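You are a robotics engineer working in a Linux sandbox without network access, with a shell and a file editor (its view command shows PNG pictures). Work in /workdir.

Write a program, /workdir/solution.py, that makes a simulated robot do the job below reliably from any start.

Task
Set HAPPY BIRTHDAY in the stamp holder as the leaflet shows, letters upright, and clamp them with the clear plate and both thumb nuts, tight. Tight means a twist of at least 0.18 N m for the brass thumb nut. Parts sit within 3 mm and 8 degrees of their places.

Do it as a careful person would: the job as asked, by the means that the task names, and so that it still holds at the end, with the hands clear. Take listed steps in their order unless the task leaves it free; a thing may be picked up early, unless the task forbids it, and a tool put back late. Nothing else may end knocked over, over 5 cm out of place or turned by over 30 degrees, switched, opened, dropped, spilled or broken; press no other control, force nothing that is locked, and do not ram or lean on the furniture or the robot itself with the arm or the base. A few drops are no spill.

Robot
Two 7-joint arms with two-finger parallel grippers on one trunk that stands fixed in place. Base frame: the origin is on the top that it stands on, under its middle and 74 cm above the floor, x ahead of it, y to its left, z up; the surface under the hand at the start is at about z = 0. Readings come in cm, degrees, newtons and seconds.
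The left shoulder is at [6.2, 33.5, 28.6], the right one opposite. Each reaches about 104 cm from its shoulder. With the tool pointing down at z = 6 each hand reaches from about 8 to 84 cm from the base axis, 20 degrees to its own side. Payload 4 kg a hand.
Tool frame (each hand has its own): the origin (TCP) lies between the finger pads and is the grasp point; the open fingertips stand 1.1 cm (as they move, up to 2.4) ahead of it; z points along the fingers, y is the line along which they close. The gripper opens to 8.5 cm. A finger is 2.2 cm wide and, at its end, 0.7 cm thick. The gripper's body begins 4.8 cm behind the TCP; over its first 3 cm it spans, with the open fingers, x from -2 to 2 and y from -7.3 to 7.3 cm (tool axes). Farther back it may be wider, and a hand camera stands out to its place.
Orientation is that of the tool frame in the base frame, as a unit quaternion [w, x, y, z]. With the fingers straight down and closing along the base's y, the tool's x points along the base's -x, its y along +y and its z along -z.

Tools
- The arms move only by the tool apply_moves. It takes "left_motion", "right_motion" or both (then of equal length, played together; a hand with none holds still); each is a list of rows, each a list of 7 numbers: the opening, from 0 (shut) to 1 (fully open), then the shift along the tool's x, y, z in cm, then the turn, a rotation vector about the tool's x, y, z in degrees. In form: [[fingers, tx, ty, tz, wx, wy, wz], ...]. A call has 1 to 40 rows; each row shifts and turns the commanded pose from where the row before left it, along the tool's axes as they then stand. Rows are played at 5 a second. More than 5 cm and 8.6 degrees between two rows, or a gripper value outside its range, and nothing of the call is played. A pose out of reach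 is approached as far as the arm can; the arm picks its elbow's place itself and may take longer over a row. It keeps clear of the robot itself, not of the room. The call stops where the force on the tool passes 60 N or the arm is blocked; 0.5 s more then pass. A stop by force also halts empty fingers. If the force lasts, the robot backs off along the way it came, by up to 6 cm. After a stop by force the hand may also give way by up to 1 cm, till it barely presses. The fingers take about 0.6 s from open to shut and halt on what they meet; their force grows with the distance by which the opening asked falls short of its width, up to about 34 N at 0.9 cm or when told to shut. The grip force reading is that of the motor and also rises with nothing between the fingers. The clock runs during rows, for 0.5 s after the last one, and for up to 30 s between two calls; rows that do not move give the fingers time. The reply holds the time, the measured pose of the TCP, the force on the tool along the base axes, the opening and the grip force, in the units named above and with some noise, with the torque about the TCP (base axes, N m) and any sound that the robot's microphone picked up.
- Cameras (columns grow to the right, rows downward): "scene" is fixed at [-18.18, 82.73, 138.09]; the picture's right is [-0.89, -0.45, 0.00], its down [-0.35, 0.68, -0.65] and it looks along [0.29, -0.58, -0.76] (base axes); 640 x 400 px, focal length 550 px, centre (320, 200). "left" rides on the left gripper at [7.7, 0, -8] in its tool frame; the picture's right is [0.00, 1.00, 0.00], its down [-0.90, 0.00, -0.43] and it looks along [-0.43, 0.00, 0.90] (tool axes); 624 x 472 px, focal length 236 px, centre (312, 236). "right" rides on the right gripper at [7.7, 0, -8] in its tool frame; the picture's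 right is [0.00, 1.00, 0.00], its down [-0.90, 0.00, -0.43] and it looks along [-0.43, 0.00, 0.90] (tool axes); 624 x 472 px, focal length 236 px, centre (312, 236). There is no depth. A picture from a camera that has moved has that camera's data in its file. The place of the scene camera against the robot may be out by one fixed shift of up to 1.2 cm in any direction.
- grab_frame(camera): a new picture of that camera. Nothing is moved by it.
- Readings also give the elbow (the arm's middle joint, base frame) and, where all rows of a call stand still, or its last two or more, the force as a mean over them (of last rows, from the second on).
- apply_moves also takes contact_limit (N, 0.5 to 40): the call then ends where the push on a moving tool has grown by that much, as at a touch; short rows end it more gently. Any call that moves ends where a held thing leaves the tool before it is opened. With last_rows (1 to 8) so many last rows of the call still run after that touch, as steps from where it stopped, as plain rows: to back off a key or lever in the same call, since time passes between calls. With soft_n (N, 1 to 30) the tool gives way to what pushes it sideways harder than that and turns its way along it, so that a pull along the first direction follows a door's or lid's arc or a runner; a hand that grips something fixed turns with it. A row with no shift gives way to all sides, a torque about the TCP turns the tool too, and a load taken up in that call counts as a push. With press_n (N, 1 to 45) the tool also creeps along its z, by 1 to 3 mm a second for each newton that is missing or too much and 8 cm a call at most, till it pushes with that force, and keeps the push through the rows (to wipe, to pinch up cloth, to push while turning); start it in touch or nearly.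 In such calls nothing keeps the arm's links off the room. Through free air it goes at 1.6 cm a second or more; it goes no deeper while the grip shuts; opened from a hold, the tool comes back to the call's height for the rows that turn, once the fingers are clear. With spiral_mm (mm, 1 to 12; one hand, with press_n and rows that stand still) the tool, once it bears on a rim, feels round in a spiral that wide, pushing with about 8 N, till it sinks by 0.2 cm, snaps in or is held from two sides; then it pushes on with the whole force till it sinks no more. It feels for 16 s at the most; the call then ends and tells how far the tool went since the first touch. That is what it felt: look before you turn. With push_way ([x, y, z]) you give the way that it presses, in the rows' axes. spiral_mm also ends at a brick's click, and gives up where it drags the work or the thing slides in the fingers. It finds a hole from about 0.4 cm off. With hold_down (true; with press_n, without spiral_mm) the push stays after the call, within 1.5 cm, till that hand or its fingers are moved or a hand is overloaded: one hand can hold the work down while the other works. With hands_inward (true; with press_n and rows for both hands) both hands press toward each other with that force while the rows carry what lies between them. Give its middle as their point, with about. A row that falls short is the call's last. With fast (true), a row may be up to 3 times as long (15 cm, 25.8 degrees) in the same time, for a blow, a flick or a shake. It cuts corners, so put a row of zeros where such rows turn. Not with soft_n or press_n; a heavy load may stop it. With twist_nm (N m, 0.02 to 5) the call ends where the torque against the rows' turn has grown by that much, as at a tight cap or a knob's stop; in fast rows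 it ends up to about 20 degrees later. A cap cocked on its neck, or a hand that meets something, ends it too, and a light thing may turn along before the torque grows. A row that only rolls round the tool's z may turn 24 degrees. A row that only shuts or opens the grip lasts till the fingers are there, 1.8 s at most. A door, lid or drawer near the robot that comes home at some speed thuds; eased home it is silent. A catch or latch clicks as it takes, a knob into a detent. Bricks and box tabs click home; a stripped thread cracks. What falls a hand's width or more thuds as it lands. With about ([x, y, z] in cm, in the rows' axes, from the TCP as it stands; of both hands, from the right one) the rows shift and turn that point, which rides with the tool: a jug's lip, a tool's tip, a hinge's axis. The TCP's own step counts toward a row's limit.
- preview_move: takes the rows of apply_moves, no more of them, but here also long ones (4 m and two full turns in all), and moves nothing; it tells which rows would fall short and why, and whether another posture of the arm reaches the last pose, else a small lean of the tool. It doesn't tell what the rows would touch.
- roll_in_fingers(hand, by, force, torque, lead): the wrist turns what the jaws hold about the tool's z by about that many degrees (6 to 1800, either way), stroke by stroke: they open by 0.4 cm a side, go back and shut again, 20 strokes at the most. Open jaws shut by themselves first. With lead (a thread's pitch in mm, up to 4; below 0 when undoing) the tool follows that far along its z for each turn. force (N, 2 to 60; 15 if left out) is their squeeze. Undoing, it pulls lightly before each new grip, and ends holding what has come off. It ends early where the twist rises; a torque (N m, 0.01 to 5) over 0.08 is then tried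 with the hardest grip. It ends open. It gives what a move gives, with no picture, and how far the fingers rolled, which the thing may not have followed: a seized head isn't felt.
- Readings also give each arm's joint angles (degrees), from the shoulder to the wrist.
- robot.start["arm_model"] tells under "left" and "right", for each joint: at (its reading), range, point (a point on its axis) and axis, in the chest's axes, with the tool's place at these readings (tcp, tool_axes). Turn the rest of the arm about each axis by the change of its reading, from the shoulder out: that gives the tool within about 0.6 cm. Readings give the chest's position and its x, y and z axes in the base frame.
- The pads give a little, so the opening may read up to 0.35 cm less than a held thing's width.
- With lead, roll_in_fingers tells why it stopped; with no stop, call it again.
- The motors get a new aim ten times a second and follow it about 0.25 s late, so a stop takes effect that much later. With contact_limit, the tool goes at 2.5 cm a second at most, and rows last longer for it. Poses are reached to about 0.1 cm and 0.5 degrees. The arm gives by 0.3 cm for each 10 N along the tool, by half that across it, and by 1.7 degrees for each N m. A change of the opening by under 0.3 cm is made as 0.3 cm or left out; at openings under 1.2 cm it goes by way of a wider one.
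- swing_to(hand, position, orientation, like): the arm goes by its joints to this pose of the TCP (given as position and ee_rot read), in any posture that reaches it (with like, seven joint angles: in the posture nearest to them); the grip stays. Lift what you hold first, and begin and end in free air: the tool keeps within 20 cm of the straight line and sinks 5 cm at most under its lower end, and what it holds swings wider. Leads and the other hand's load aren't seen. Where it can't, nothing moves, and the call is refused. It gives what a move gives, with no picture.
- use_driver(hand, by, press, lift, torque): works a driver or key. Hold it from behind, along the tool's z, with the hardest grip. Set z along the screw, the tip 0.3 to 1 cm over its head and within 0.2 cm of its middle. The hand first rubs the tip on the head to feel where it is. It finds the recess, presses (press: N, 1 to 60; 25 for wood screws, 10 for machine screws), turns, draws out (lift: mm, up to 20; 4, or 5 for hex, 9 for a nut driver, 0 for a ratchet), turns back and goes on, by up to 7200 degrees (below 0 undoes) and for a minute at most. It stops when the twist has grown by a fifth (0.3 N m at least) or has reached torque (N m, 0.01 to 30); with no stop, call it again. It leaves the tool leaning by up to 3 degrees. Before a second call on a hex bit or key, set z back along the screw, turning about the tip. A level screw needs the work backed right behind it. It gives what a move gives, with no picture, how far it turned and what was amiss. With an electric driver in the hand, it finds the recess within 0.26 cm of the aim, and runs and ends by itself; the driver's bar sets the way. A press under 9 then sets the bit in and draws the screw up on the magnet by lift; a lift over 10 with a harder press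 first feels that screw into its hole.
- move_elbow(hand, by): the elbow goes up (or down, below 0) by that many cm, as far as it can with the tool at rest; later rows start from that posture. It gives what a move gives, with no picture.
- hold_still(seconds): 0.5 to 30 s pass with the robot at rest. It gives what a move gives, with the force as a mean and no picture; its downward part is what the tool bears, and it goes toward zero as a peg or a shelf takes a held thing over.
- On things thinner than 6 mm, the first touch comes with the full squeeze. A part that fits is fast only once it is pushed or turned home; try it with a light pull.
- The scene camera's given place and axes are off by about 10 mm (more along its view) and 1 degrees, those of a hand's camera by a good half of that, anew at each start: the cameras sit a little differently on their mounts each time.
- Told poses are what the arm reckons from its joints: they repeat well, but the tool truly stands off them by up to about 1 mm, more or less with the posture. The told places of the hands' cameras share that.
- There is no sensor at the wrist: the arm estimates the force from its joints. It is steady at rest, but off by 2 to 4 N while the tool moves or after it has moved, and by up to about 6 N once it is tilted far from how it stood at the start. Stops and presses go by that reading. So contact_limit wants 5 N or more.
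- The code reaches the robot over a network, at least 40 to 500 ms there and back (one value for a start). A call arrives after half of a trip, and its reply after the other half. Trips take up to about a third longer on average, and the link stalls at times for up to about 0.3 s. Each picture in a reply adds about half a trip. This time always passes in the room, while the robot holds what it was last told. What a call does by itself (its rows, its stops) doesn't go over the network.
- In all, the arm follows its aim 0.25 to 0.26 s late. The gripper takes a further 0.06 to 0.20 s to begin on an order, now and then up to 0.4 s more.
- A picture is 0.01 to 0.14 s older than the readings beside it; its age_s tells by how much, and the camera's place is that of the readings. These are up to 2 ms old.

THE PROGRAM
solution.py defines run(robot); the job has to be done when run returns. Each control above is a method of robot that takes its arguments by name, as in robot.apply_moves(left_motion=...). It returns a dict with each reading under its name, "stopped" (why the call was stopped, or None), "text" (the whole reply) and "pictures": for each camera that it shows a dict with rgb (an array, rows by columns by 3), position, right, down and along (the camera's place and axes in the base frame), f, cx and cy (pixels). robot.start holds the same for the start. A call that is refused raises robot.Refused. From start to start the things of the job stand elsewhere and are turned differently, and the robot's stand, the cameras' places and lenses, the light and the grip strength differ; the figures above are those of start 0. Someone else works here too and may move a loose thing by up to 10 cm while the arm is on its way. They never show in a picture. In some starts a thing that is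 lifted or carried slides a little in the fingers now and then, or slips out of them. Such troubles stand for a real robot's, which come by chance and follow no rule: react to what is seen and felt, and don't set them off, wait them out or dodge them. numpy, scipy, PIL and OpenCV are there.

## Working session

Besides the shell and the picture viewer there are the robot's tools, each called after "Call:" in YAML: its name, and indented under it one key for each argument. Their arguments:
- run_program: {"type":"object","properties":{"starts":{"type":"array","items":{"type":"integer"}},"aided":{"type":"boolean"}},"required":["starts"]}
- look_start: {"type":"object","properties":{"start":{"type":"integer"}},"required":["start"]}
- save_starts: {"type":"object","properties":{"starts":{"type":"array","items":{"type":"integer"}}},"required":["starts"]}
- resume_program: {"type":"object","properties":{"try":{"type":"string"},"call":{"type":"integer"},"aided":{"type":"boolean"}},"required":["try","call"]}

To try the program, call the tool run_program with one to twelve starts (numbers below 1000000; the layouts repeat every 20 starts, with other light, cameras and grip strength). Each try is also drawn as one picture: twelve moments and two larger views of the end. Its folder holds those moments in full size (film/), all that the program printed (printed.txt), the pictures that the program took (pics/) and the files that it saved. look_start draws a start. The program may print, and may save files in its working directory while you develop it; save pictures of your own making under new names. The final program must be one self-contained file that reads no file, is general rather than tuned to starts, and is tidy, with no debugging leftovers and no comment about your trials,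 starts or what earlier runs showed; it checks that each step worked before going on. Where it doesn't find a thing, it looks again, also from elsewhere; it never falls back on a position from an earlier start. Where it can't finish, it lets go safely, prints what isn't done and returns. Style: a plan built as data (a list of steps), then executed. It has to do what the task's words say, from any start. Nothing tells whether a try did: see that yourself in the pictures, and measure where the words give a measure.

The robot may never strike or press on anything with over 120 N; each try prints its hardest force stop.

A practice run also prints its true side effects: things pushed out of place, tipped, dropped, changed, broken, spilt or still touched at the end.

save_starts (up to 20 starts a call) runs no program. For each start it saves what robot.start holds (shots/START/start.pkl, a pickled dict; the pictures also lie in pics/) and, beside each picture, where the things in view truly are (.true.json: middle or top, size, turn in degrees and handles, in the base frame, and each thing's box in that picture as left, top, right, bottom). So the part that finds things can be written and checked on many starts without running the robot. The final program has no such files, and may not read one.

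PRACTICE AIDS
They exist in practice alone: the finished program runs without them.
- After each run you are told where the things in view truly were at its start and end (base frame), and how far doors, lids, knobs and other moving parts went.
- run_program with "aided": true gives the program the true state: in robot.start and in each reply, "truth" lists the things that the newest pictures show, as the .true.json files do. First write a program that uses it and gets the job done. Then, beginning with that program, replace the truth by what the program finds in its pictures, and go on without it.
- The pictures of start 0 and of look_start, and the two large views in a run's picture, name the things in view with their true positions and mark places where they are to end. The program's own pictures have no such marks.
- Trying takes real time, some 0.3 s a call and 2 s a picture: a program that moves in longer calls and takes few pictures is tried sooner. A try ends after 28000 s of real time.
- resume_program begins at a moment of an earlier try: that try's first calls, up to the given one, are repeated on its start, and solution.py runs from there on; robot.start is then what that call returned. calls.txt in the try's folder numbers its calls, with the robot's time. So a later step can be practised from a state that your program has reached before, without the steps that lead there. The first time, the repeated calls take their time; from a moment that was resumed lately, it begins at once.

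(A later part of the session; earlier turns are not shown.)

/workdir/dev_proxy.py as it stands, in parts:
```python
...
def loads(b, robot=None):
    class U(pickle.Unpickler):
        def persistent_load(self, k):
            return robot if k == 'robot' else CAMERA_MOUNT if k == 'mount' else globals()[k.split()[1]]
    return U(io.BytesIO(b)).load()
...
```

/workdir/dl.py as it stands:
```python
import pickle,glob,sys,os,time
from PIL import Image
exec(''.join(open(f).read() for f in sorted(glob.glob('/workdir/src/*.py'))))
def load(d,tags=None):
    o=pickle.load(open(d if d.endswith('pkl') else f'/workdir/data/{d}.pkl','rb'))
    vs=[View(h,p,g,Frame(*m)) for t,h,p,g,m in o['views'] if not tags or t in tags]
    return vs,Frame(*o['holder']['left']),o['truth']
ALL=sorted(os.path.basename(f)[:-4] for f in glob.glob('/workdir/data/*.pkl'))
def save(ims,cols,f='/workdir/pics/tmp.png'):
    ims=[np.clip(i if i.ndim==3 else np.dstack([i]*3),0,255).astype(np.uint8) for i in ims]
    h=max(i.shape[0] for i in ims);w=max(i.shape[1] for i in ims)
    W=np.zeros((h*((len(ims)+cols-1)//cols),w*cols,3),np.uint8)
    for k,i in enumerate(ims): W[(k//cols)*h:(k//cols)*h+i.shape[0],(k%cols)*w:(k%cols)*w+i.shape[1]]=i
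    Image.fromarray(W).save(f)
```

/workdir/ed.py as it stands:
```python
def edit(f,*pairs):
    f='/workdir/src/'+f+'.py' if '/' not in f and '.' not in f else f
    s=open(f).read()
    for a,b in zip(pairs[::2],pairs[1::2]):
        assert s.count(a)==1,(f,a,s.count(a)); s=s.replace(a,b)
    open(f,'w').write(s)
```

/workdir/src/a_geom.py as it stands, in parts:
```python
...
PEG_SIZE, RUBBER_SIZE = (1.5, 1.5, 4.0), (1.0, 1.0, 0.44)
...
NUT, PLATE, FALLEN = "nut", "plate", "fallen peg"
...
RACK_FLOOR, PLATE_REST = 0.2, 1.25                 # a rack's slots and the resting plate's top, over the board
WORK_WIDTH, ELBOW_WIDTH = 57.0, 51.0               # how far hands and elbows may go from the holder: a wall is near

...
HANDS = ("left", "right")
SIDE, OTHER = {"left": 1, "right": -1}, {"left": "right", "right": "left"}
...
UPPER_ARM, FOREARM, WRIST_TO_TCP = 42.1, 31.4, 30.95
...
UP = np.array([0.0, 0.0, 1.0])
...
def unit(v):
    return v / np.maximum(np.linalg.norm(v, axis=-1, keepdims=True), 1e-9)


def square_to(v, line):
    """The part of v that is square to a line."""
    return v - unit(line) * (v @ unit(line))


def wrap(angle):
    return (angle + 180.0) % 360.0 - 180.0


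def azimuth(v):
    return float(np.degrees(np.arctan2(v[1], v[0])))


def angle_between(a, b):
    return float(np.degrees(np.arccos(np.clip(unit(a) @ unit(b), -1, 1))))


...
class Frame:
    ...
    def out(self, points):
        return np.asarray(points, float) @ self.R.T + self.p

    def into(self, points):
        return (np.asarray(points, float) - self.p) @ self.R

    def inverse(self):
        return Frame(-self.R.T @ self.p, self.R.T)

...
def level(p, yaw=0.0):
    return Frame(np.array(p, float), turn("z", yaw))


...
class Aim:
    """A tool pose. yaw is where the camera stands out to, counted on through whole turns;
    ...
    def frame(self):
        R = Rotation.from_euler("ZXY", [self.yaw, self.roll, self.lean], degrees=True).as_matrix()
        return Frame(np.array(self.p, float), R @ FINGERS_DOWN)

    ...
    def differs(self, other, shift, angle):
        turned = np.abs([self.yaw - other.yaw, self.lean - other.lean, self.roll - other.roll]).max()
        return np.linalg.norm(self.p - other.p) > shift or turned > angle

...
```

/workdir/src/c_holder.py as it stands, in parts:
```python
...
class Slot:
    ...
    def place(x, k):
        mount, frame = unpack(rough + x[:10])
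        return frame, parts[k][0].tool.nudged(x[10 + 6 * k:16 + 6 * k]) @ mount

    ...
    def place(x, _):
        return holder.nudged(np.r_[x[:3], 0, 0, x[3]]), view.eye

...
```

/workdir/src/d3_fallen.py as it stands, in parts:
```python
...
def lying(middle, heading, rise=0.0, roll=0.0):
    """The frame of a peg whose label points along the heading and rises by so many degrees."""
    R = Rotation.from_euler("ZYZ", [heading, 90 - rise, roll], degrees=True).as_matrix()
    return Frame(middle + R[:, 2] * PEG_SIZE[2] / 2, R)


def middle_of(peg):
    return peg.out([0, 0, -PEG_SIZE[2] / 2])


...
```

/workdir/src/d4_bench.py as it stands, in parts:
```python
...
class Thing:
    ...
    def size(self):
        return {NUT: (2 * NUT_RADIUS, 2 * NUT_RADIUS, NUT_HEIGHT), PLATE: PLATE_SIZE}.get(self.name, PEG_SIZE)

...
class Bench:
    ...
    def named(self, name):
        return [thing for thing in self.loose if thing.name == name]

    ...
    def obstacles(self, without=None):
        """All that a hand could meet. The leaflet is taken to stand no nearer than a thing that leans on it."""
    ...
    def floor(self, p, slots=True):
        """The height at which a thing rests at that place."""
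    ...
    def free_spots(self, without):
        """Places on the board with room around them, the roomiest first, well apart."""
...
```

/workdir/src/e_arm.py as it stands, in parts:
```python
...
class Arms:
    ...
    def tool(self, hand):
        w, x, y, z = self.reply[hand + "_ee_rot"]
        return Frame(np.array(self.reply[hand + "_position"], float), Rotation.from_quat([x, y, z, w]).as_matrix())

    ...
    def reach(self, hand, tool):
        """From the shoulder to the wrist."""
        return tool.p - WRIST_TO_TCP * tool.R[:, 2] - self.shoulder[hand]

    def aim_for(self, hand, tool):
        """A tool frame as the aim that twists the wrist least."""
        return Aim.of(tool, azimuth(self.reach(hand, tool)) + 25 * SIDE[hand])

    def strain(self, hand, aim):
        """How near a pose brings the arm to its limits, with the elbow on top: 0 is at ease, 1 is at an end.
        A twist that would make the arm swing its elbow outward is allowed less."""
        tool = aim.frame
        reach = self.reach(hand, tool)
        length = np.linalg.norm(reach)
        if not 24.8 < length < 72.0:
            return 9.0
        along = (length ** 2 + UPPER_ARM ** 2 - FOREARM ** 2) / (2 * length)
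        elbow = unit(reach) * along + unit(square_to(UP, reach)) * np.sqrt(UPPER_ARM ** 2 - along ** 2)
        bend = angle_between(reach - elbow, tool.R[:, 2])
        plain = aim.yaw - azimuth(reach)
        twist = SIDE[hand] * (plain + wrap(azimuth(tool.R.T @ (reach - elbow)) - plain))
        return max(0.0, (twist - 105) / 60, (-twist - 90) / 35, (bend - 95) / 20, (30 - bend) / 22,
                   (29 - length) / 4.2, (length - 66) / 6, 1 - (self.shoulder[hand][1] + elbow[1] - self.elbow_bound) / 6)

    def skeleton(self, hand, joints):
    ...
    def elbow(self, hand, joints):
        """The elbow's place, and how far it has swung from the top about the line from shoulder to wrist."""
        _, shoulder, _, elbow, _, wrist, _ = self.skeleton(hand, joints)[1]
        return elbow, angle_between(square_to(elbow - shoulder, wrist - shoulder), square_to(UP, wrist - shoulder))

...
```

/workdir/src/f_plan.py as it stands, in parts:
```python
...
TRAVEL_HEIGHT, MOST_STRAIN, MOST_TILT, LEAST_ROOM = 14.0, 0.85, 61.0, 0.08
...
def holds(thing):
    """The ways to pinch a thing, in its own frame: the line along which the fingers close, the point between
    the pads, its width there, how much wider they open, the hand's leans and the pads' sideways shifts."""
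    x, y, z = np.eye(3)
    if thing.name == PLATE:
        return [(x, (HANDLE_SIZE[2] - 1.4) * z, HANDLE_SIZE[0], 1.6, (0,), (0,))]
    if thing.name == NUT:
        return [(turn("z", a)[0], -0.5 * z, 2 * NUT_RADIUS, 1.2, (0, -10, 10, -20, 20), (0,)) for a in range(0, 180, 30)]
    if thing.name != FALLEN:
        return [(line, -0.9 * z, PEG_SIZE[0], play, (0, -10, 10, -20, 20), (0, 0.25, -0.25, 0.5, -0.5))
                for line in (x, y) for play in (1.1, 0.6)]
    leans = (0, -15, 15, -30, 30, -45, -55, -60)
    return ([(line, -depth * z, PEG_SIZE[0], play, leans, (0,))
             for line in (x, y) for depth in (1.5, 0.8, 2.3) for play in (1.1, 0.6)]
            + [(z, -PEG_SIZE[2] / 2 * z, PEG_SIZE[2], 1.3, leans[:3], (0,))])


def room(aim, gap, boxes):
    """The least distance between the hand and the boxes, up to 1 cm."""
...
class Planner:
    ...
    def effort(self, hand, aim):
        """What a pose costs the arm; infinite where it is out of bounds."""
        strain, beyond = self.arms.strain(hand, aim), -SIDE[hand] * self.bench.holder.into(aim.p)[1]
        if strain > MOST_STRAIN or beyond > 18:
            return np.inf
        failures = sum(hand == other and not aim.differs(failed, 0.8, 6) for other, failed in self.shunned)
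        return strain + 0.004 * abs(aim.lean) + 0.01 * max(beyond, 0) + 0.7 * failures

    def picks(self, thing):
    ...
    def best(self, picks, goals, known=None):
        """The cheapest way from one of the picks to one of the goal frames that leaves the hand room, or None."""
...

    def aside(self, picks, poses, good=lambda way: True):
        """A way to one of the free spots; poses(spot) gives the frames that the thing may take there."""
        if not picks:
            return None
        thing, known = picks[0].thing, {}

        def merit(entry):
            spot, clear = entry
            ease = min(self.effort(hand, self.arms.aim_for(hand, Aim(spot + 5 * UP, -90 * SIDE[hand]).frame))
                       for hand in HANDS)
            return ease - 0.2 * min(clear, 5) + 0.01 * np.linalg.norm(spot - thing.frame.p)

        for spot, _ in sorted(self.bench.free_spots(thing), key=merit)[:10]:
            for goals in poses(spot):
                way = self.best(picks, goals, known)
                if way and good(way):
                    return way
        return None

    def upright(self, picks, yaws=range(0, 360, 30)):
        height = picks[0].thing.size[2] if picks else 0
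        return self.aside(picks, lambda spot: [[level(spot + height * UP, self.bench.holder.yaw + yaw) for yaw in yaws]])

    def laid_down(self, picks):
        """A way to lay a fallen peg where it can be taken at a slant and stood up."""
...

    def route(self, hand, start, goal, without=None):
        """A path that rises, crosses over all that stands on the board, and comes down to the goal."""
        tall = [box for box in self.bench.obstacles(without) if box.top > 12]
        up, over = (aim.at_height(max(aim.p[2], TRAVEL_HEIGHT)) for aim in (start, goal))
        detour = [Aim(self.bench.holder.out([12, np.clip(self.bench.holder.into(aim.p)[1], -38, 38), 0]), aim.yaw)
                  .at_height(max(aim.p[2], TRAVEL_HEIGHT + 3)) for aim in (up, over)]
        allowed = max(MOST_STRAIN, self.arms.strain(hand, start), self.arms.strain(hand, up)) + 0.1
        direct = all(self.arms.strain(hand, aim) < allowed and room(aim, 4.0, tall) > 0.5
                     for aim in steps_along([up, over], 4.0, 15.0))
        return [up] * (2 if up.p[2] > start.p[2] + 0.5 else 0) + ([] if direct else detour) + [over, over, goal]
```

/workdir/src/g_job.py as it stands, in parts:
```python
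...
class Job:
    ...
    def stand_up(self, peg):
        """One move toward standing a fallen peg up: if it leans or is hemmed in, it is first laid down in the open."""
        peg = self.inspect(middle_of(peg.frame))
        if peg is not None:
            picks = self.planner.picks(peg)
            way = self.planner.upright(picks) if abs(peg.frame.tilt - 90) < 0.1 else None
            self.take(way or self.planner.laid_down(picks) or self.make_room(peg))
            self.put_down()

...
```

View /workdir/pics/tmp.png

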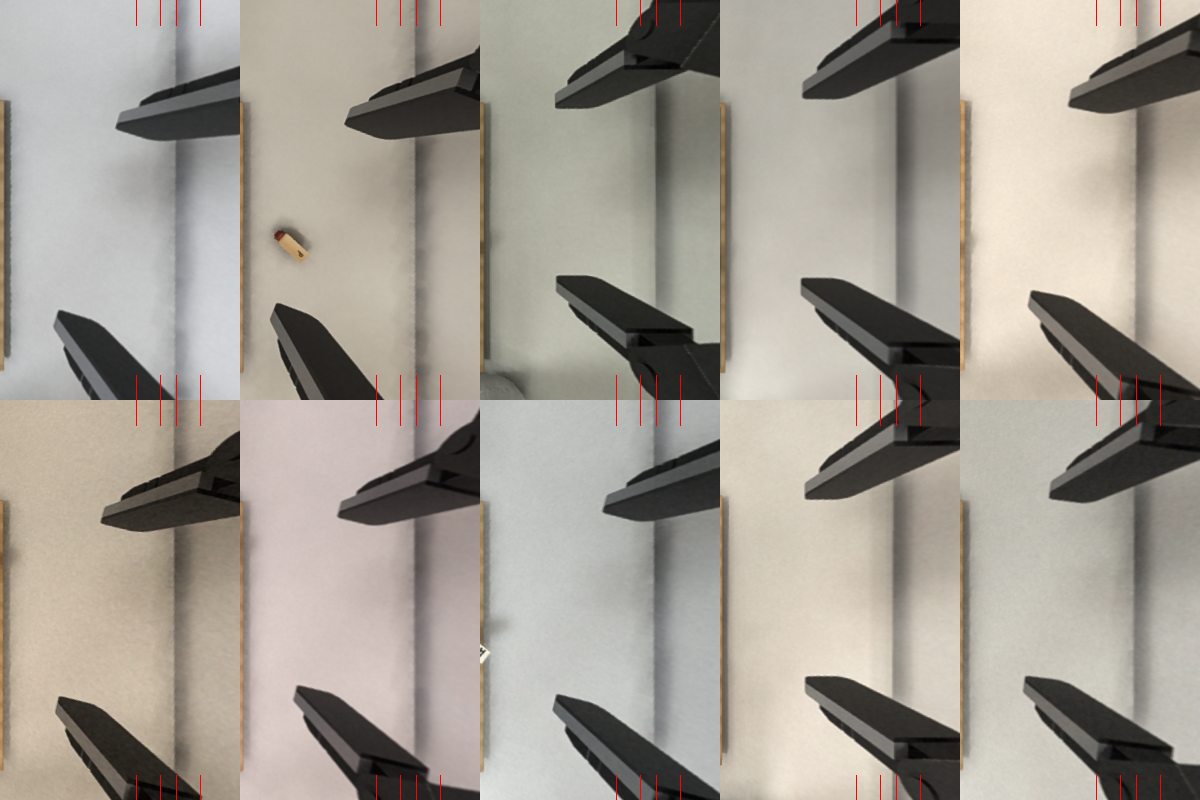

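```bash
cd /workdir
cat > t_fall.py <<'E'
from rl import *
def show(w,B):
    return w and '%s c%.2f w%.1f pick %s y%.0f l%.0f r%.0f place %s y%.0f l%.0f wrist %s %s'%(w.hand[0],w.cost,w.width,w.pick.p.round(1),w.pick.yaw,w.pick.lean,w.pick.roll,w.place.p.round(1),w.place.yaw,w.place.lean,w.pick.frame.out([0,0,-31]).round(0),w.place.frame.out([0,0,-31]).round(0))
def job_at(d,n):
    return loads(pickle.load(open(f'runs/{d}/meta.pkl','rb'))['states'][n])[2]
if __name__=='__main__':
  for a in sys.argv[1:]:
    d,n=a.split(':'); J=job_at(d,int(n)); B=J.bench; P=J.planner; P.shunned=[]
    for peg in B.named(FALLEN):
        t0=time.time(); picks=P.picks(peg); print(a,B.holder.p.round(1),B.holder.into(middle_of(peg.frame)).round(1),len(picks))
        print('  up  ',show(P.upright(picks),B),'%.1fs'%(time.time()-t0)); print('  down',show(P.laid_down(picks),B),'%.1fs'%(time.time()-t0))
E
python3 t_fall.py 013_start11:116 013_start6:240 013_start1:210
```

```text
013_start11:116 [22.  -2.   3.2] [ 4.4 13.6 -1. ] 196
  up   r c2.09 w1.5 pick [27.6 11.1  4.7] y-23 l30 r0 place [12.8 13.2  4.8] y-30 l-60 wrist [42.  5. 32.] [-10.  27.  20.] 0.5s
  down r c1.03 w1.5 pick [26.8 11.4  4.5] y157 l0 r0 place [ 39.5 -10.    4.5] y0 l-0 wrist [27. 11. 36.] [ 40. -10.  36.] 17.2s
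013_start6:240 [27.   3.1  3.1] [ 4.8 31.2 -1. ] 74
  up   None 0.3s
  down None 1.4s
013_start1:210 [22.  -7.1  3.2] [  6.2 -54.2  -2.4] 88
  up   None 0.1s
  down None 8.5s
```

```bash
cd /workdir && python3 - <<'E'
from ed import edit
edit('a_geom','WORK_WIDTH, ELBOW_WIDTH = 57.0, 51.0 ','WORK_WIDTH, ELBOW_WIDTH = 60.5, 51.0 ')
edit('e_arm','''        return max(0.0, (twist - 105) / 60, (-twist - 90) / 35, (bend - 95) / 20, (30 - bend) / 22,
                   (29 - length) / 4.2, (length - 66) / 6, 1 - (self.shoulder[hand][1] + elbow[1] - self.elbow_bound) / 6)
''','''        elbow, wrist = self.shoulder[hand] + elbow, self.shoulder[hand] + reach
        links = np.array([elbow, (elbow + wrist) / 2, wrist, (wrist + tool.p) / 2])[:, None, :2]
        body = np.linalg.norm(links - [self.chest.p[:2], self.shoulder[OTHER[hand]][:2]], axis=2).min()
        return max(0.0, (twist - 105) / 60, (-twist - 90) / 35, (bend - 95) / 20, (30 - bend) / 22,
                   (29 - length) / 4.2, (length - 66) / 6, (self.elbow_bound + 6 - elbow[1]) / 6, (19 - body) / 5,
                   (8 - wrist[0]) / 8)
''')
edit('f_plan','''    return ([(line, -depth * z, PEG_SIZE[0], play, leans, (0,))
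             for line in (x, y) for depth in (1.5, 0.8, 2.3) for play in (1.1, 0.6)]
            + [(z, -PEG_SIZE[2] / 2 * z, PEG_SIZE[2], 1.3, leans[:3], (0,))])''',
'''    return ([(line, -depth * z, PEG_SIZE[0], play, leans, (0,))
             for line in (x, y) for depth in (1.5, 0.8, 2.3) for play in (1.1, 0.6)]
            + [(z, -PEG_SIZE[2] / 2 * z, PEG_SIZE[2], play, leans[:5], (0, 0.4, -0.4, 0.75, -0.75))
               for play in (1.3, 0.7)])''',
'not aim.differs(failed, 0.8, 6)','not aim.differs(failed, 1.8, 8)',
'''    def upright(self, picks, yaws=range(0, 360, 30)):
        height = picks[0].thing.size[2] if picks else 0
        return self.aside(picks, lambda spot: [[level(spot + height * UP, self.bench.holder.yaw + yaw) for yaw in yaws]])
''','''    def upright(self, picks, yaws=range(0, 360, 30), most=np.inf):
        """A way to stand a thing on a free spot."""
        def poses(spot):
            return [[level(spot + picks[0].thing.size[2] * UP, self.bench.holder.yaw + yaw) for yaw in yaws]]

        return self.aside(picks, poses, lambda way: way.cost < most)
''','''    def aside(self, picks, poses, good=lambda way: True):''','''    def aside(self, picks, poses, good):''')
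edit('g_job','''self.planner.upright(picks) if abs(''','''self.planner.upright(picks, most=1.8) if abs(''')
E
python3 t_fall.py 013_start11:116 013_start6:240 013_start1:210; python3 t_plan.py | cut -c1-200 | grep -v "^[0-9]"
```

```text
013_start11:116 [22.  -2.   3.2] [ 4.4 13.6 -1. ] 344
  up   None 0.8s
  down None 30.2s
013_start6:240 [27.   3.1  3.1] [ 4.8 31.2 -1. ] 116
  up   None 0.4s
  down l c2.51 w4.0 pick [31.1 34.3  4.5] y13 l15 r0 place [46.2 11.4  4.5] y-179 l15 wrist [39. 36. 34.] [38. 11. 34.] 5.7s
013_start1:210 [22.  -7.1  3.2] [  6.2 -54.2  -2.4] 124
  up   None 0.2s
  down None 25.2s
   fallen letter i peg [24.  18.1 -1.9] -1.0 65
   A [ 21.4 -21.8   2.3] -93 r c0.02 pick y-93 l0 place y-50 l0 g2.6 x0.00 [ 19.  -22.    2.3]
   H:l0.1 A:l0.1 P:l0.1 P:r0.6 Y:l0.9 B:l0.2 I:- R:r1.1 T:l0.1 H:r0.3 D:l1.0 A:ASIDE0.0 Y:r1.9 plate:l c0.00 pick y-90 l0 place y-90 l0 g3.4 x0.00 nut:l0.3 nut:r0.5 5.2s
   fallen letter a peg [ 23.8 -16.5  -0.7] 2.0 54
   fallen letter p peg [  4.9 -45.7  -2.4] 137.0 90
   H:l0.1 A:l0.1 P:r0.4 P:- Y:r0.3 B:r0.7 I:l1.6 R:l0.4 T:r0.5 H:r0.5 D:l1.0 A:- Y:l2.0 plate:r c0.07 pick y90 l0 place y90 l0 g3.4 x0.00 nut:l0.3 nut:r0.6 3.5s
   H:l0.2 A:r0.2 P:r0.3 P:r0.8 Y:l0.4 B:r0.6 I:l2.1 R:r1.0 T:r0.1 H:r0.8 D:l0.4 A:r0.3 Y:r1.0 plate:r c0.00 pick y90 l0 place y90 l0 g3.4 x0.00 nut:l0.4 nut:r0.3 5.9s
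   Y [ 2.9 22.4  2.3] 174 l c0.44 pick y-6 l20 place y-130 l20 g2.6 x-0.00 [19.  18.   2.3]
   H:l0.1 A:l0.5 P:r0.3 P:r0.9 Y:l0.4 B:l0.2 I:l0.3 R:l0.5 T:l0.3 H:r1.4 D:l0.4 A:r0.7 Y:ASIDE0.4 plate:l c0.13 pick y-90 l0 place y-90 l0 g3.4 x0.00 nut:l0.6 nut:r0.8 4.3s
   Y [ 0.  34.8  2.3] 144 l c0.75 pick y-36 l20 place y-130 l20 g2.6 x0.00 [19.  22.   2.3]
   H:r0.2 A:r0.2 P:r0.3 P:r0.4 Y:l0.3 B:r0.9 I:l0.6 R:r0.7 T:l0.2 H:l1.0 D:l2.5 A:r0.6 Y:ASIDE0.8 plate:r c0.00 pick y90 l0 place y90 l0 g3.4 x0.00 nut:l0.4 nut:r0.6 4.2s
   A [ 22.9 -24.6   0.8] -89 r c1.42 pick y-89 l0 place y-50 l0 g2.1 x0.00 [ 18.  -30.    2.3]
   H:r0.1 A:r0.5 P:r0.1 P:r0.6 Y:r0.2 B:l0.2 I:l0.3 R:r0.1 T:l0.7 H:l0.9 D:l0.8 A:ASIDE1.4 Y:l0.9 plate:r c0.00 pick y90 l0 place y90 l0 g3.4 x0.00 nut:l0.5 nut:r0.3 5.2s
   fallen letter y peg [ 4.5 31.4 -0.9] -169.0 90
   A [ 20.3 -25.5   2.3] 106 r c0.06 pick y106 l0 place y50 l0 g2.6 x0.00 [ 19.  -24.    2.3]
   H:r0.1 A:l1.8 P:l0.3 P:r0.8 Y:l0.2 B:r0.7 I:l1.8 R:r0.1 T:r0.1 H:r0.9 D:l0.4 A:ASIDE0.1 Y:- plate:r c0.00 pick y90 l0 place y90 l0 g3.4 x0.00 nut:l0.4 nut:r0.5 5.1s
   I [ 0.7 37.9  2.3] -6 l c0.30 pick y-6 l20 place y-25 l20 g2.6 x-0.25 [14.  16.   2.3]
   D [ 4.1 39.3  2.3] -1 l c0.91 pick y89 l20 place y65 l20 g2.6 x-0.50 [19.  20.   2.3]
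   H:r0.1 A:l0.2 P:l0.3 P:r1.7 Y:l0.3 B:r1.7 I:ASIDE0.3 R:l0.6 T:l0.6 H:l0.3 D:ASIDE0.9 A:r0.4 Y:l1.0 plate:l c0.00 pick y-90 l0 place y-90 l0 g3.4 x0.00 nut:l0.3 nut:r0.5 5.1s
   H:r0.1 A:r0.2 P:r0.2 P:r0.3 Y:l0.4 B:r1.0 I:l0.8 R:l0.5 T:l0.3 H:l0.5 D:l0.6 A:- Y:l1.1 plate:l c0.00 pick y-90 l0 place y-90 l0 g3.4 x0.00 nut:l0.5 nut:r0.6 4.3s
   H:r0.3 A:l0.1 P:r0.3 P:r0.3 Y:l0.5 B:l0.8 I:l0.6 R:l0.4 T:l0.2 H:l1.2 D:l0.7 A:r1.7 Y:r0.7 plate:r c0.00 pick y90 l0 place y90 l0 g3.4 x0.00 nut:l0.6 nut:r0.6 5.0s
   Y [20.8 16.2  2.3] -81 l c0.02 pick y-81 l0 place y-50 l0 g2.6 x0.00 [19.  18.   2.3]
   H:l0.1 A:r0.1 P:r0.3 P:l0.6 Y:r0.1 B:r0.6 I:l0.8 R:r0.1 T:r0.3 H:r1.8 D:l0.8 A:r0.5 Y:ASIDE0.0 plate:r c0.00 pick y90 l0 place y90 l0 g3.4 x0.00 nut:l0.4 nut:r0.3 5.6s
   fallen letter p peg [ 4.4 13.6 -0.9] -171.0 90
   H:l0.2 A:r0.3 P:r1.7 P:- Y:l0.5 B:r0.5 I:l0.6 R:l0.3 T:l0.5 H:r0.5 D:l1.1 A:l0.8 Y:r1.0 plate:r c0.00 pick y90 l0 place y90 l0 g3.4 x0.00 nut:l0.4 nut:r0.6 3.7s
   H:l0.1 A:r0.1 P:r0.1 P:r0.2 Y:l0.2 B:r0.2 I:l0.1 R:l0.1 T:r0.1 H:r0.1 D:l0.7 A:l0.1 Y:r0.7 plate:l c0.00 pick y-90 l0 place y-90 l0 g3.4 x0.00 nut:l0.3 nut:r0.3 3.7s
   H:l0.2 A:l0.6 P:r0.6 P:l0.8 Y:r0.3 B:l0.2 I:l2.0 R:r1.3 T:l0.6 H:r0.5 D:l1.0 A:r1.1 Y:l1.8 plate:l c0.00 pick y-90 l0 place y-90 l0 g3.4 x0.00 nut:l0.5 nut:r0.3 4.7s
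   H:l0.1 A:r0.2 P:r0.2 P:r0.7 Y:l0.2 B:l0.2 I:l0.6 R:l0.4 T:l0.2 H:r0.3 D:l1.3 A:l0.7 Y:l1.4 plate:r c0.00 pick y90 l0 place y90 l0 g3.4 x0.00 nut:l0.4 nut:r0.6 4.4s
   H:l0.1 A:r0.5 P:r0.3 P:r0.5 Y:r0.8 B:l0.4 I:l0.1 R:r0.3 T:l0.4 H:r0.7 D:- A:l0.7 Y:l1.1 plate:l c0.00 pick y-90 l0 place y-90 l0 g3.4 x0.00 nut:l0.3 nut:r0.6 3.9s
   Y [19.5 -9.6  2.3] -110 r c0.11 pick y70 l10 place y130 l10 g2.6 x-0.00 [ 19.  -10.    2.3]
   H:l0.1 A:l0.6 P:r0.3 P:l0.4 Y:l0.4 B:r0.4 I:l0.2 R:l0.3 T:l0.2 H:r0.3 D:l0.3 A:r0.7 Y:ASIDE0.1 plate:r c0.00 pick y90 l0 place y90 l0 g3.4 x0.00 nut:l0.3 nut:r0.3 6.0s
   H:r0.0 A:l0.1 P:r0.2 P:r0.9 Y:r0.5 B:r0.2 I:l0.3 R:r0.4 T:r0.4 H:l0.1 D:l0.2 A:r0.6 Y:l1.0 plate:r c0.00 pick y90 l0 place y90 l0 g3.4 x0.00 nut:l0.3 nut:r0.4 4.3s
   H:r0.2 A:l0.5 P:r0.2 P:r0.3 Y:l0.2 B:r0.2 I:l0.6 R:r0.1 T:r0.4 H:r0.9 D:l0.9 A:r1.4 Y:r1.5 plate:r c0.00 pick y90 l0 place y90 l0 g3.4 x0.00 nut:l0.4 nut:r0.3 4.6s
   H:l0.0 A:r0.5 P:l0.1 P:r0.2 Y:l0.1 B:l0.6 I:l0.1 R:l0.5 T:l0.1 H:r0.3 D:l0.3 A:l0.1 Y:r0.3 plate:l c0.00 pick y-90 l0 place y-90 l0 g3.4 x0.00 nut:l0.3 nut:r0.5 4.3s
```

```bash
cd /workdir && cat > t_fall2.py <<'E'
from t_fall import *
d,n=sys.argv[1].split(':'); J=job_at(d,int(n)); B=J.bench; P=J.planner; P.shunned=[]
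peg=B.named(FALLEN)[0]
print([(t.name,*B.holder.into(t.frame.p)[:2].round().astype(int).tolist()) for t in B.loose])
for spot,clear in B.free_spots(peg)[:14]:
    row=[]
    for h in (90,-90,135,-135,45,-45,180,0):
        peg.frame=lying(spot+.75*UP,h)
        picks=[w for w in P.picks(peg) if abs(w.pick.lean)>25]
        w=P.best(picks,[level(spot+4*UP,a) for a in range(0,360,45)])
        row.append('%s%.1f'%(w.hand[0],w.cost) if w else ' -- ')
    print(B.holder.into(spot)[:2].round(),round(clear,1),*row)
E
time python3 t_fall2.py 013_start11:116
```

```text
[('R', 20, -4), ('A', 19, 8), ('nut', 19, 16), ('plate', 12, 0), ('T', 15, 19), ('Y', 14, 30), ('E', 1, 26), ('I', 14, 38), ('D', 5, 40), ('B', 20, -13), ('K', 8, -22), ('nut', 11, -18), ('H', 15, -25), ('Y', 4, -20), ('N', 1, -31), ('fallen peg', 6, 13)]
[ 19. -36.] 10.6  --   --   --   --   --   --   --   -- 
[-7. 36.] 7.0  --   --   --   --   --   --   --   -- 
[ -7. -36.] 7.0  --   --   --   --   --   --   --   -- 
[ 14. -36.] 6.2  --   --   --   --   --   --   --   -- 
[-7. 20.] 6.0  --   --   --   --   --   --   --   -- 
[-7. 26.] 6.0  --   --   --   --   --   --   --   -- 
[ -7. -28.] 6.0  --   --   --   --   --   --   --   -- 
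[ -7. -22.] 6.0  --   --   --   --   --   --   --   -- 
[ -7. -16.] 5.8  --   --   --   --   --   --   --   -- 
[19. 34.] 5.8  --   --   --   --   --   --   --   -- 
[19. 24.] 5.6  --   --   --   --   --   --   --   -- 
[ 19. -30.] 5.4  --   --   --   --   --   --   --   -- 
[ 19. -20.] 5.1  --   --   --   --   --   --   --   -- 
[19.  2.] 4.6  --   --   --   --   --   --   --   -- 
real	0m20.998s
user	0m21.090s
sys	0m0.048s
```

```bash
cd /workdir && python3 - <<'E'
from t_fall import *
J=job_at('013_start11',116); B=J.bench; P=J.planner; P.shunned=[]; A=J.arms
peg=B.named(FALLEN)[0]; print(A.shoulder, A.elbow_bound)
for sp in ([19,-36],[19,24],[-7,-16]):
  spot=B.holder.out([*sp,-1.7])
  for h in (90,-90,180,0):
    peg.frame=lying(spot+.75*UP,h); boxes=B.obstacles(peg); seen=set()
    for w in P.picks(peg):
        for a in range(0,360,45):
            goal=level(spot+4*UP,a)
            if goal.R[2] @ w.held.R[2] < -np.cos(np.radians(MOST_TILT)):
                pl=A.aim_for(w.hand,goal@w.held.inverse()); e=P.effort(w.hand,pl); key=(w.hand,round(w.pick.lean))
                if e<9 and key not in seen:
                    seen.add(key); print(sp,h,key,'c%.2f e%.2f'%(w.cost,e),'room %.2f %.2f'%(room(w.pick,w.gap,boxes),room(pl,w.gap,boxes)),round(pl.lean),round(pl.yaw))
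E
```

```text
{'left': array([ 6.22, 33.49, 28.59]), 'right': array([  6.5 , -32.81,  28.59])} -53.33333333333333
[19, -36] 90 ('right', -30) c0.91 e0.60 room 0.29 -10.48 60 -45
[19, 24] -90 ('left', -30) c0.90 e0.24 room 0.29 -1.65 60 -135
```

```bash
cd /workdir && python3 - <<'E'
from t_fall import *
J=job_at('013_start11',116); B=J.bench; P=J.planner; P.shunned=[]; A=J.arms
def terms(hand,aim):
    tool=aim.frame; reach=A.reach(hand,tool); length=np.linalg.norm(reach)
    if not 24.8<length<72: return 'len %.0f'%length
    along=(length**2+UPPER_ARM**2-FOREARM**2)/(2*length)
    elbow=unit(reach)*along+unit(square_to(UP,reach))*np.sqrt(UPPER_ARM**2-along**2)
    bend=angle_between(reach-elbow,tool.R[:,2]); plain=aim.yaw-azimuth(reach)
    twist=SIDE[hand]*(plain+wrap(azimuth(tool.R.T@(reach-elbow))-plain))
    return 'len %.0f bend %.0f twist %.0f s%.2f'%(length,bend,twist,A.strain(hand,aim))
for sp in ([19,-36],[19,24],[19,2]):
  spot=B.holder.out([*sp,-1.7])
  for yaw in (90,-90,0,180):
    for lean in (-60,30):
      aim=Aim(spot+3*UP,yaw,lean); print(sp,yaw,lean,*[h[0]+' '+terms(h,A.aim_for(h,aim.frame))+' |' for h in HANDS],'room %.2f'%room(aim,2.6,B.obstacles()))
E
```

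```text
[19, -36] 90 -60 l len 105 | r len 48 bend 74 twist -165 s2.15 | room -7.70
[19, -36] 90 30 l len 66 bend 38 twist 131 s0.44 | r len 36 bend 38 twist -28 s0.00 | room 0.05
[19, -36] -90 -60 l len 57 bend 37 twist -143 s1.53 | r len 42 bend 65 twist 171 s1.10 | room -0.05
[19, -36] -90 30 l len 94 | r len 40 bend 46 twist 28 s0.00 | room 0.37
[19, -36] 0 -60 l len 72 | r len 13 | room 0.85
[19, -36] 0 30 l len 87 | r len 50 bend 67 twist -4 s0.00 | room -5.73
[19, -36] 180 -60 l len 95 | r len 62 bend 104 twist 177 s1.19 | room -10.49
[19, -36] 180 30 l len 74 | r len 20 | room 0.37
[19, 24] 90 -60 l len 52 bend 81 twist 162 s0.95 | r len 45 bend 51 twist -165 s2.13 | room -0.38
[19, 24] 90 30 l len 35 bend 35 twist 28 s0.00 | r len 78 | room 0.37
[19, 24] -90 -60 l len 39 bend 62 twist -175 s2.44 | r len 89 | room 0.28
[19, 24] -90 30 l len 44 bend 52 twist -28 s0.00 | r len 52 bend 25 twist 94 s0.24 | room 0.37
[19, 24] 0 -60 l len 16 | r len 56 bend 61 twist 142 s1.23 | room -0.24
[19, 24] 0 30 l len 52 bend 68 twist 9 s0.00 | r len 74 | room -5.73
[19, 24] 180 -60 l len 63 bend 105 twist 188 s1.38 | r len 83 | room -10.49
[19, 24] 180 30 l len 23 | r len 58 bend 45 twist -80 s0.22 | room 0.37
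[19, 2] 90 -60 l len 70 bend 116 twist 150 s1.04 | r len 36 bend 60 twist -181 s2.59 | room -0.39
[19, 2] 90 30 l len 39 bend 27 twist 46 s0.13 | r len 59 bend 76 twist -27 s0.00 | room 0.37
[19, 2] -90 -60 l len 36 bend 60 twist -180 s2.57 | r len 69 bend 114 twist 151 s0.95 | room -0.38
[19, 2] -90 30 l len 60 bend 77 twist -28 s0.00 | r len 39 bend 27 twist 44 s0.12 | room 0.37
[19, 2] 0 -60 l len 35 bend 60 twist 182 s1.28 | r len 35 bend 61 twist 184 s1.31 | room -0.24
[19, 2] 0 30 l len 60 bend 78 twist 26 s0.00 | r len 60 bend 77 twist 26 s0.00 | room -5.73
[19, 2] 180 -60 l len 71 bend 118 twist -151 s1.74 | r len 70 bend 117 twist -152 s1.77 | room -10.49
[19, 2] 180 30 l len 39 bend 26 twist -45 s0.18 | r len 38 bend 26 twist -43 s0.19 | room 0.37
```

```bash
cd /workdir && cat > t_map.py <<'E'
from t_fall import *
d,n=sys.argv[1].split(':'); J=job_at(d,int(n)); B=J.bench; P=J.planner; A=J.arms; P.shunned=[]
B.loose=[t for t in B.loose if t.name==PLATE]; boxes=B.obstacles(); print(B.holder.p.round())
for x in (19,14,-7,-13):
    row=[]
    for y in range(48,-49,-6):
        spot=B.holder.out([x,y,0]); spot[2]=B.floor(spot,False); best=(9,'')
        for h in HANDS:
            for yaw in range(0,360,15):
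                for l in (-60,-45):
                    a=A.aim_for(h,Aim(spot+(2.5 if l==-60 else 2.8)*UP,yaw,l).frame); e=P.effort(h,a)
                    if e<best[0] and room(a,2.6,boxes)>0.08: best=(e,'%s%d'%(h[0],-l//10))
        row.append('%s:%.1f'%(best[1],best[0]) if best[0]<9 else '  --  ')
    print('%3d'%x,*row)
E
python3 t_map.py 013_start11:116; python3 t_map.py 013_start6:240; grep -h "l-[456][0-9]\." runs/012*/log.txt | cut -c1-200 | grep grip
```

```text
[22. -2.  3.]
 19   --     --     --     --     --   r4:0.8 r4:0.8 r4:0.9 l4:0.8 l4:0.8 l4:0.7   --     --     --     --     --     --  
 14   --     --     --     --     --   r4:1.1   --     --     --     --     --     --     --     --     --     --     --  
 -7   --     --     --     --     --     --     --     --     --     --     --     --     --     --     --     --     --  
-13   --     --     --     --     --     --     --     --     --     --     --     --     --     --     --     --     --  
[27.  3.  3.]
 19 l4:1.0   --   l4:1.0 l4:1.0 l4:1.0 r4:0.6 r4:0.6 r4:0.7 r4:0.7 l4:0.8 l4:0.8 l4:0.7 r4:1.0 r4:1.0 r4:1.0 r4:1.0 r4:1.0
 14   --     --     --     --     --   r4:1.0 l4:1.0   --     --     --   r4:1.0 l4:0.8   --     --     --     --     --  
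 -7   --     --     --     --     --     --     --     --     --     --     --     --     --     --     --     --     --  
-13   --     --     --     --     --     --     --     --     --     --     --     --     --     --     --     --     --  
188 t290.4 mv grip<take<stand_up<find<way_to_slot<set_letter left=1 -> [45.9, 6.68, 4.24] y91.3 l-60.2 r-0.1 g1.51 F [-3.5, -2.6, 0.8]  J 66 81 40 49 1 102 -132
154 t202.0 mv grip<take<stand_up<find<way_to_slot<set_letter left=1 -> [41.18, 4.38, 4.26] y90.4 l-59.9 r0.1 g1.51 F [1.9, 2.6, 0.5] head pan, tilt: [-6.8, 59.7] J 74 81 47 53 -6 102 -131
146 t250.1 mv grip<release<put_down<stand_up<find<way_to_slot<set_letter right=1 -> [13.11, 12.92, 4.13] y-29.9 l-60.0 r-0.0 g2.09 F [-2.1, 0.0, -0.2]  J 102 71 -7 65 43 96 -154
```

```bash
cd /workdir && python3 - <<'E'
from ed import edit
edit('e_arm','''        return max(0.0, (twist - 105) / 60, (-twist - 90) / 35, (bend - 95) / 20, (30 - bend) / 22,''',
'''        slant = np.clip(-aim.lean - 20, 0, 20) / 20              # a hand that leans far back can't avoid much twist
        return max(0.0, (twist - 105 - 18 * slant) / 60, (-twist - 90 - 48 * slant) / 35,
                   (bend - 95) / 20, (30 - bend) / 22,''')
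edit('f_plan','leans = (0, -15, 15, -30, 30, -45, -55, -60)','leans = (0, -15, 15, -30, 30, 35, -40, -47, -60)')
E
sed -i 's/for l in (-60,-45)/for l in (-60,-47,-40)/' t_map.py; python3 t_map.py 013_start11:116; python3 t_fall2.py 013_start11:116;  python3 t_fall.py 013_start11:116 013_start6:240 013_start1:210
```

```text
[22. -2.  3.]
 19 l4:0.8 l4:0.8 l4:0.8 l4:0.7 l4:0.7 r4:0.3 r4:0.3 r4:0.3 l4:0.2 l4:0.2 l4:0.3 r4:0.7 r4:0.7 r4:0.8 r4:0.8 r4:0.8 r4:0.8
 14 l4:0.8 l4:0.9 l4:0.8 l4:0.8 l4:0.8 r4:0.3 r4:0.5   --     --     --   l4:0.7 r4:0.8 r4:0.8 r4:0.8 r4:0.8 r4:0.8 r4:0.8
 -7   --     --     --   l6:1.1   --     --   r4:0.7 r4:0.7 l4:0.7 l4:0.6 l4:0.5 l4:0.3 r4:1.0   --     --     --     --  
-13   --     --     --     --   l4:1.0   --   r4:0.6 r4:0.8 l4:0.8 l4:0.6 l4:0.5 l4:0.3   --     --     --     --     --  
[('R', 20, -4), ('A', 19, 8), ('nut', 19, 16), ('plate', 12, 0), ('T', 15, 19), ('Y', 14, 30), ('E', 1, 26), ('I', 14, 38), ('D', 5, 40), ('B', 20, -13), ('K', 8, -22), ('nut', 11, -18), ('H', 15, -25), ('Y', 4, -20), ('N', 1, -31), ('fallen peg', 6, 13)]
[ 19. -36.] 10.6 r1.4 r2.7  --  r1.9  --   --   --   -- 
[-7. 36.] 7.0  --   --   --   --   --   --   --   -- 
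[ -7. -36.] 7.0  --   --   --   --   --   --   --   -- 
[ 14. -36.] 6.2 r2.0  --   --   --   --   --   --   -- 
[-7. 20.] 6.0  --   --   --   --   --   --   --   -- 
[-7. 26.] 6.0  --   --   --   --   --   --   --   -- 
[ -7. -28.] 6.0  --   --   --   --   --   --   --   -- 
[ -7. -22.] 6.0  --   --   --   --   --   --   --   -- 
[ -7. -16.] 5.8 l2.8  --   --   --  l3.4 l2.6  --  l2.0
[19. 34.] 5.8 l1.6 l2.5  --  l2.4  --   --   --   -- 
[19. 24.] 5.6 l1.7  --   --   --   --   --   --   -- 
[ 19. -30.] 5.4 r3.3 r2.0  --   --   --   --   --   -- 
[ 19. -20.] 5.1  --   --  r2.6  --   --   --   --   -- 
[19.  2.] 4.6  --   --   --  l2.8  --   --  r2.6  -- 
013_start11:116 [22.  -2.   3.2] [ 4.4 13.6 -1. ] 436
  up   r c2.00 w1.5 pick [28.6 10.7  4.2] y157 l-47 r0 place [39.3  1.   5.8] y150 l43 wrist [49.  2. 25.] [21. 12. 29.] 2.0s
  down r c0.96 w1.5 pick [27.9 11.   4.7] y-23 l15 r0 place [28.  11.6  4.7] y90 l15 wrist [35.  8. 35.] [28. 20. 35.] 65.0s
013_start6:240 [27.   3.1  3.1] [ 4.8 31.2 -1. ] 174
  up   None 0.9s
  down l c2.87 w4.0 pick [31.5 34.4  4.5] y13 l30 r0 place [45.6 31.4  4.5] y151 l30 wrist [47. 38. 31.] [32. 39. 31.] 2.3s
013_start1:210 [22.  -7.1  3.2] [  6.2 -54.2  -2.4] 172
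  up   None 0.2s
  down r c0.52 w1.5 pick [ 28.7 -61.1   3.3] y48 l30 r0 place [ 41.1 -37.3   4.8] y-90 l30 wrist [ 39. -50.  30.] [ 41. -53.  32.] 0.9s
```

```bash
cd /workdir && python3 - <<'E'
from ed import edit
s=open('src/f_plan.py').read()
a=s.index('    def aside(self'); b=s.index('    def route(self')
s=s[:a]+'''    def aside(self, picks, poses, most=np.inf):
        """A way to one of the free spots; poses(spot) gives groups of frames that the thing may take there."""
        thing, known = picks[0].thing, {}

        def merit(entry):
            spot, clear = entry
            ease = min(self.effort(hand, self.arms.aim_for(hand, Aim(spot + 5 * UP, -90 * SIDE[hand]).frame))
                       for hand in HANDS)
            return ease - 0.2 * min(clear, 5) + 0.01 * np.linalg.norm(spot - thing.frame.p)

        for spot, _ in sorted(self.bench.free_spots(thing), key=merit)[:14]:
            for goals in poses(spot):
                way = self.best(picks, goals, known)
                if way and way.cost < most:
                    return way
        return None

    def upright(self, picks, yaws=range(0, 360, 30), most=np.inf):
        """A way to stand a thing on a free spot, or None."""
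        def poses(spot):
            yield [level(spot + picks[0].thing.size[2] * UP, self.bench.holder.yaw + yaw) for yaw in yaws]

        return self.aside(picks, poses, most) if picks else None

    def laid_down(self, picks):
        """A way to lay a fallen peg where it can be taken at a slant and stood up, or None."""
        def poses(spot):
            peg = picks[0].thing
            for heading in self.bench.holder.yaw + np.array([90, -90, 135, -135, 45, -45, 180, 0]):
                frames = [lying(spot + PEG_SIZE[0] / 2 * UP, heading, 0, roll) for roll in range(0, 360, 90)]
                before, peg.frame = peg.frame, frames[0]
                after = self.best(self.picks(peg), [level(spot + PEG_SIZE[2] * UP, a) for a in range(0, 360, 45)])
                peg.frame = before
                if after is not None and after.cost < 2.1:
                    yield frames

        return self.aside(picks, poses) if picks else None

'''+s[b:]
open('src/f_plan.py','w').write(s)
edit('g_job','most=1.8) if abs(','most=2.6) if abs(')
E
python3 t_fall.py 013_start11:116 013_start6:240 013_start1:210
```

```text
013_start11:116 [22.  -2.   3.2] [ 4.4 13.6 -1. ] 436
  up   r c2.00 w1.5 pick [28.6 10.7  4.2] y157 l-47 r0 place [39.3  1.   5.8] y150 l43 wrist [49.  2. 25.] [21. 12. 29.] 2.7s
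  down l c0.90 w1.5 pick [27.9 11.   4.7] y-23 l15 r0 place [41.  23.6  4.7] y90 l15 wrist [35.  8. 35.] [41. 32. 35.] 4.5s
013_start6:240 [27.   3.1  3.1] [ 4.8 31.2 -1. ] 174
  up   None 1.1s
  down l c2.41 w4.0 pick [31.1 34.3  4.5] y13 l15 r0 place [45.9 31.1  4.5] y136 l15 wrist [39. 36. 34.] [40. 37. 34.] 3.8s
013_start1:210 [22.  -7.1  3.2] [  6.2 -54.2  -2.4] 172
  up   None 0.2s
  down r c0.52 w1.5 pick [ 28.7 -61.1   3.3] y48 l30 r0 place [ 41.1 -37.3   4.8] y-90 l30 wrist [ 39. -50.  30.] [ 41. -53.  32.] 0.9s
```

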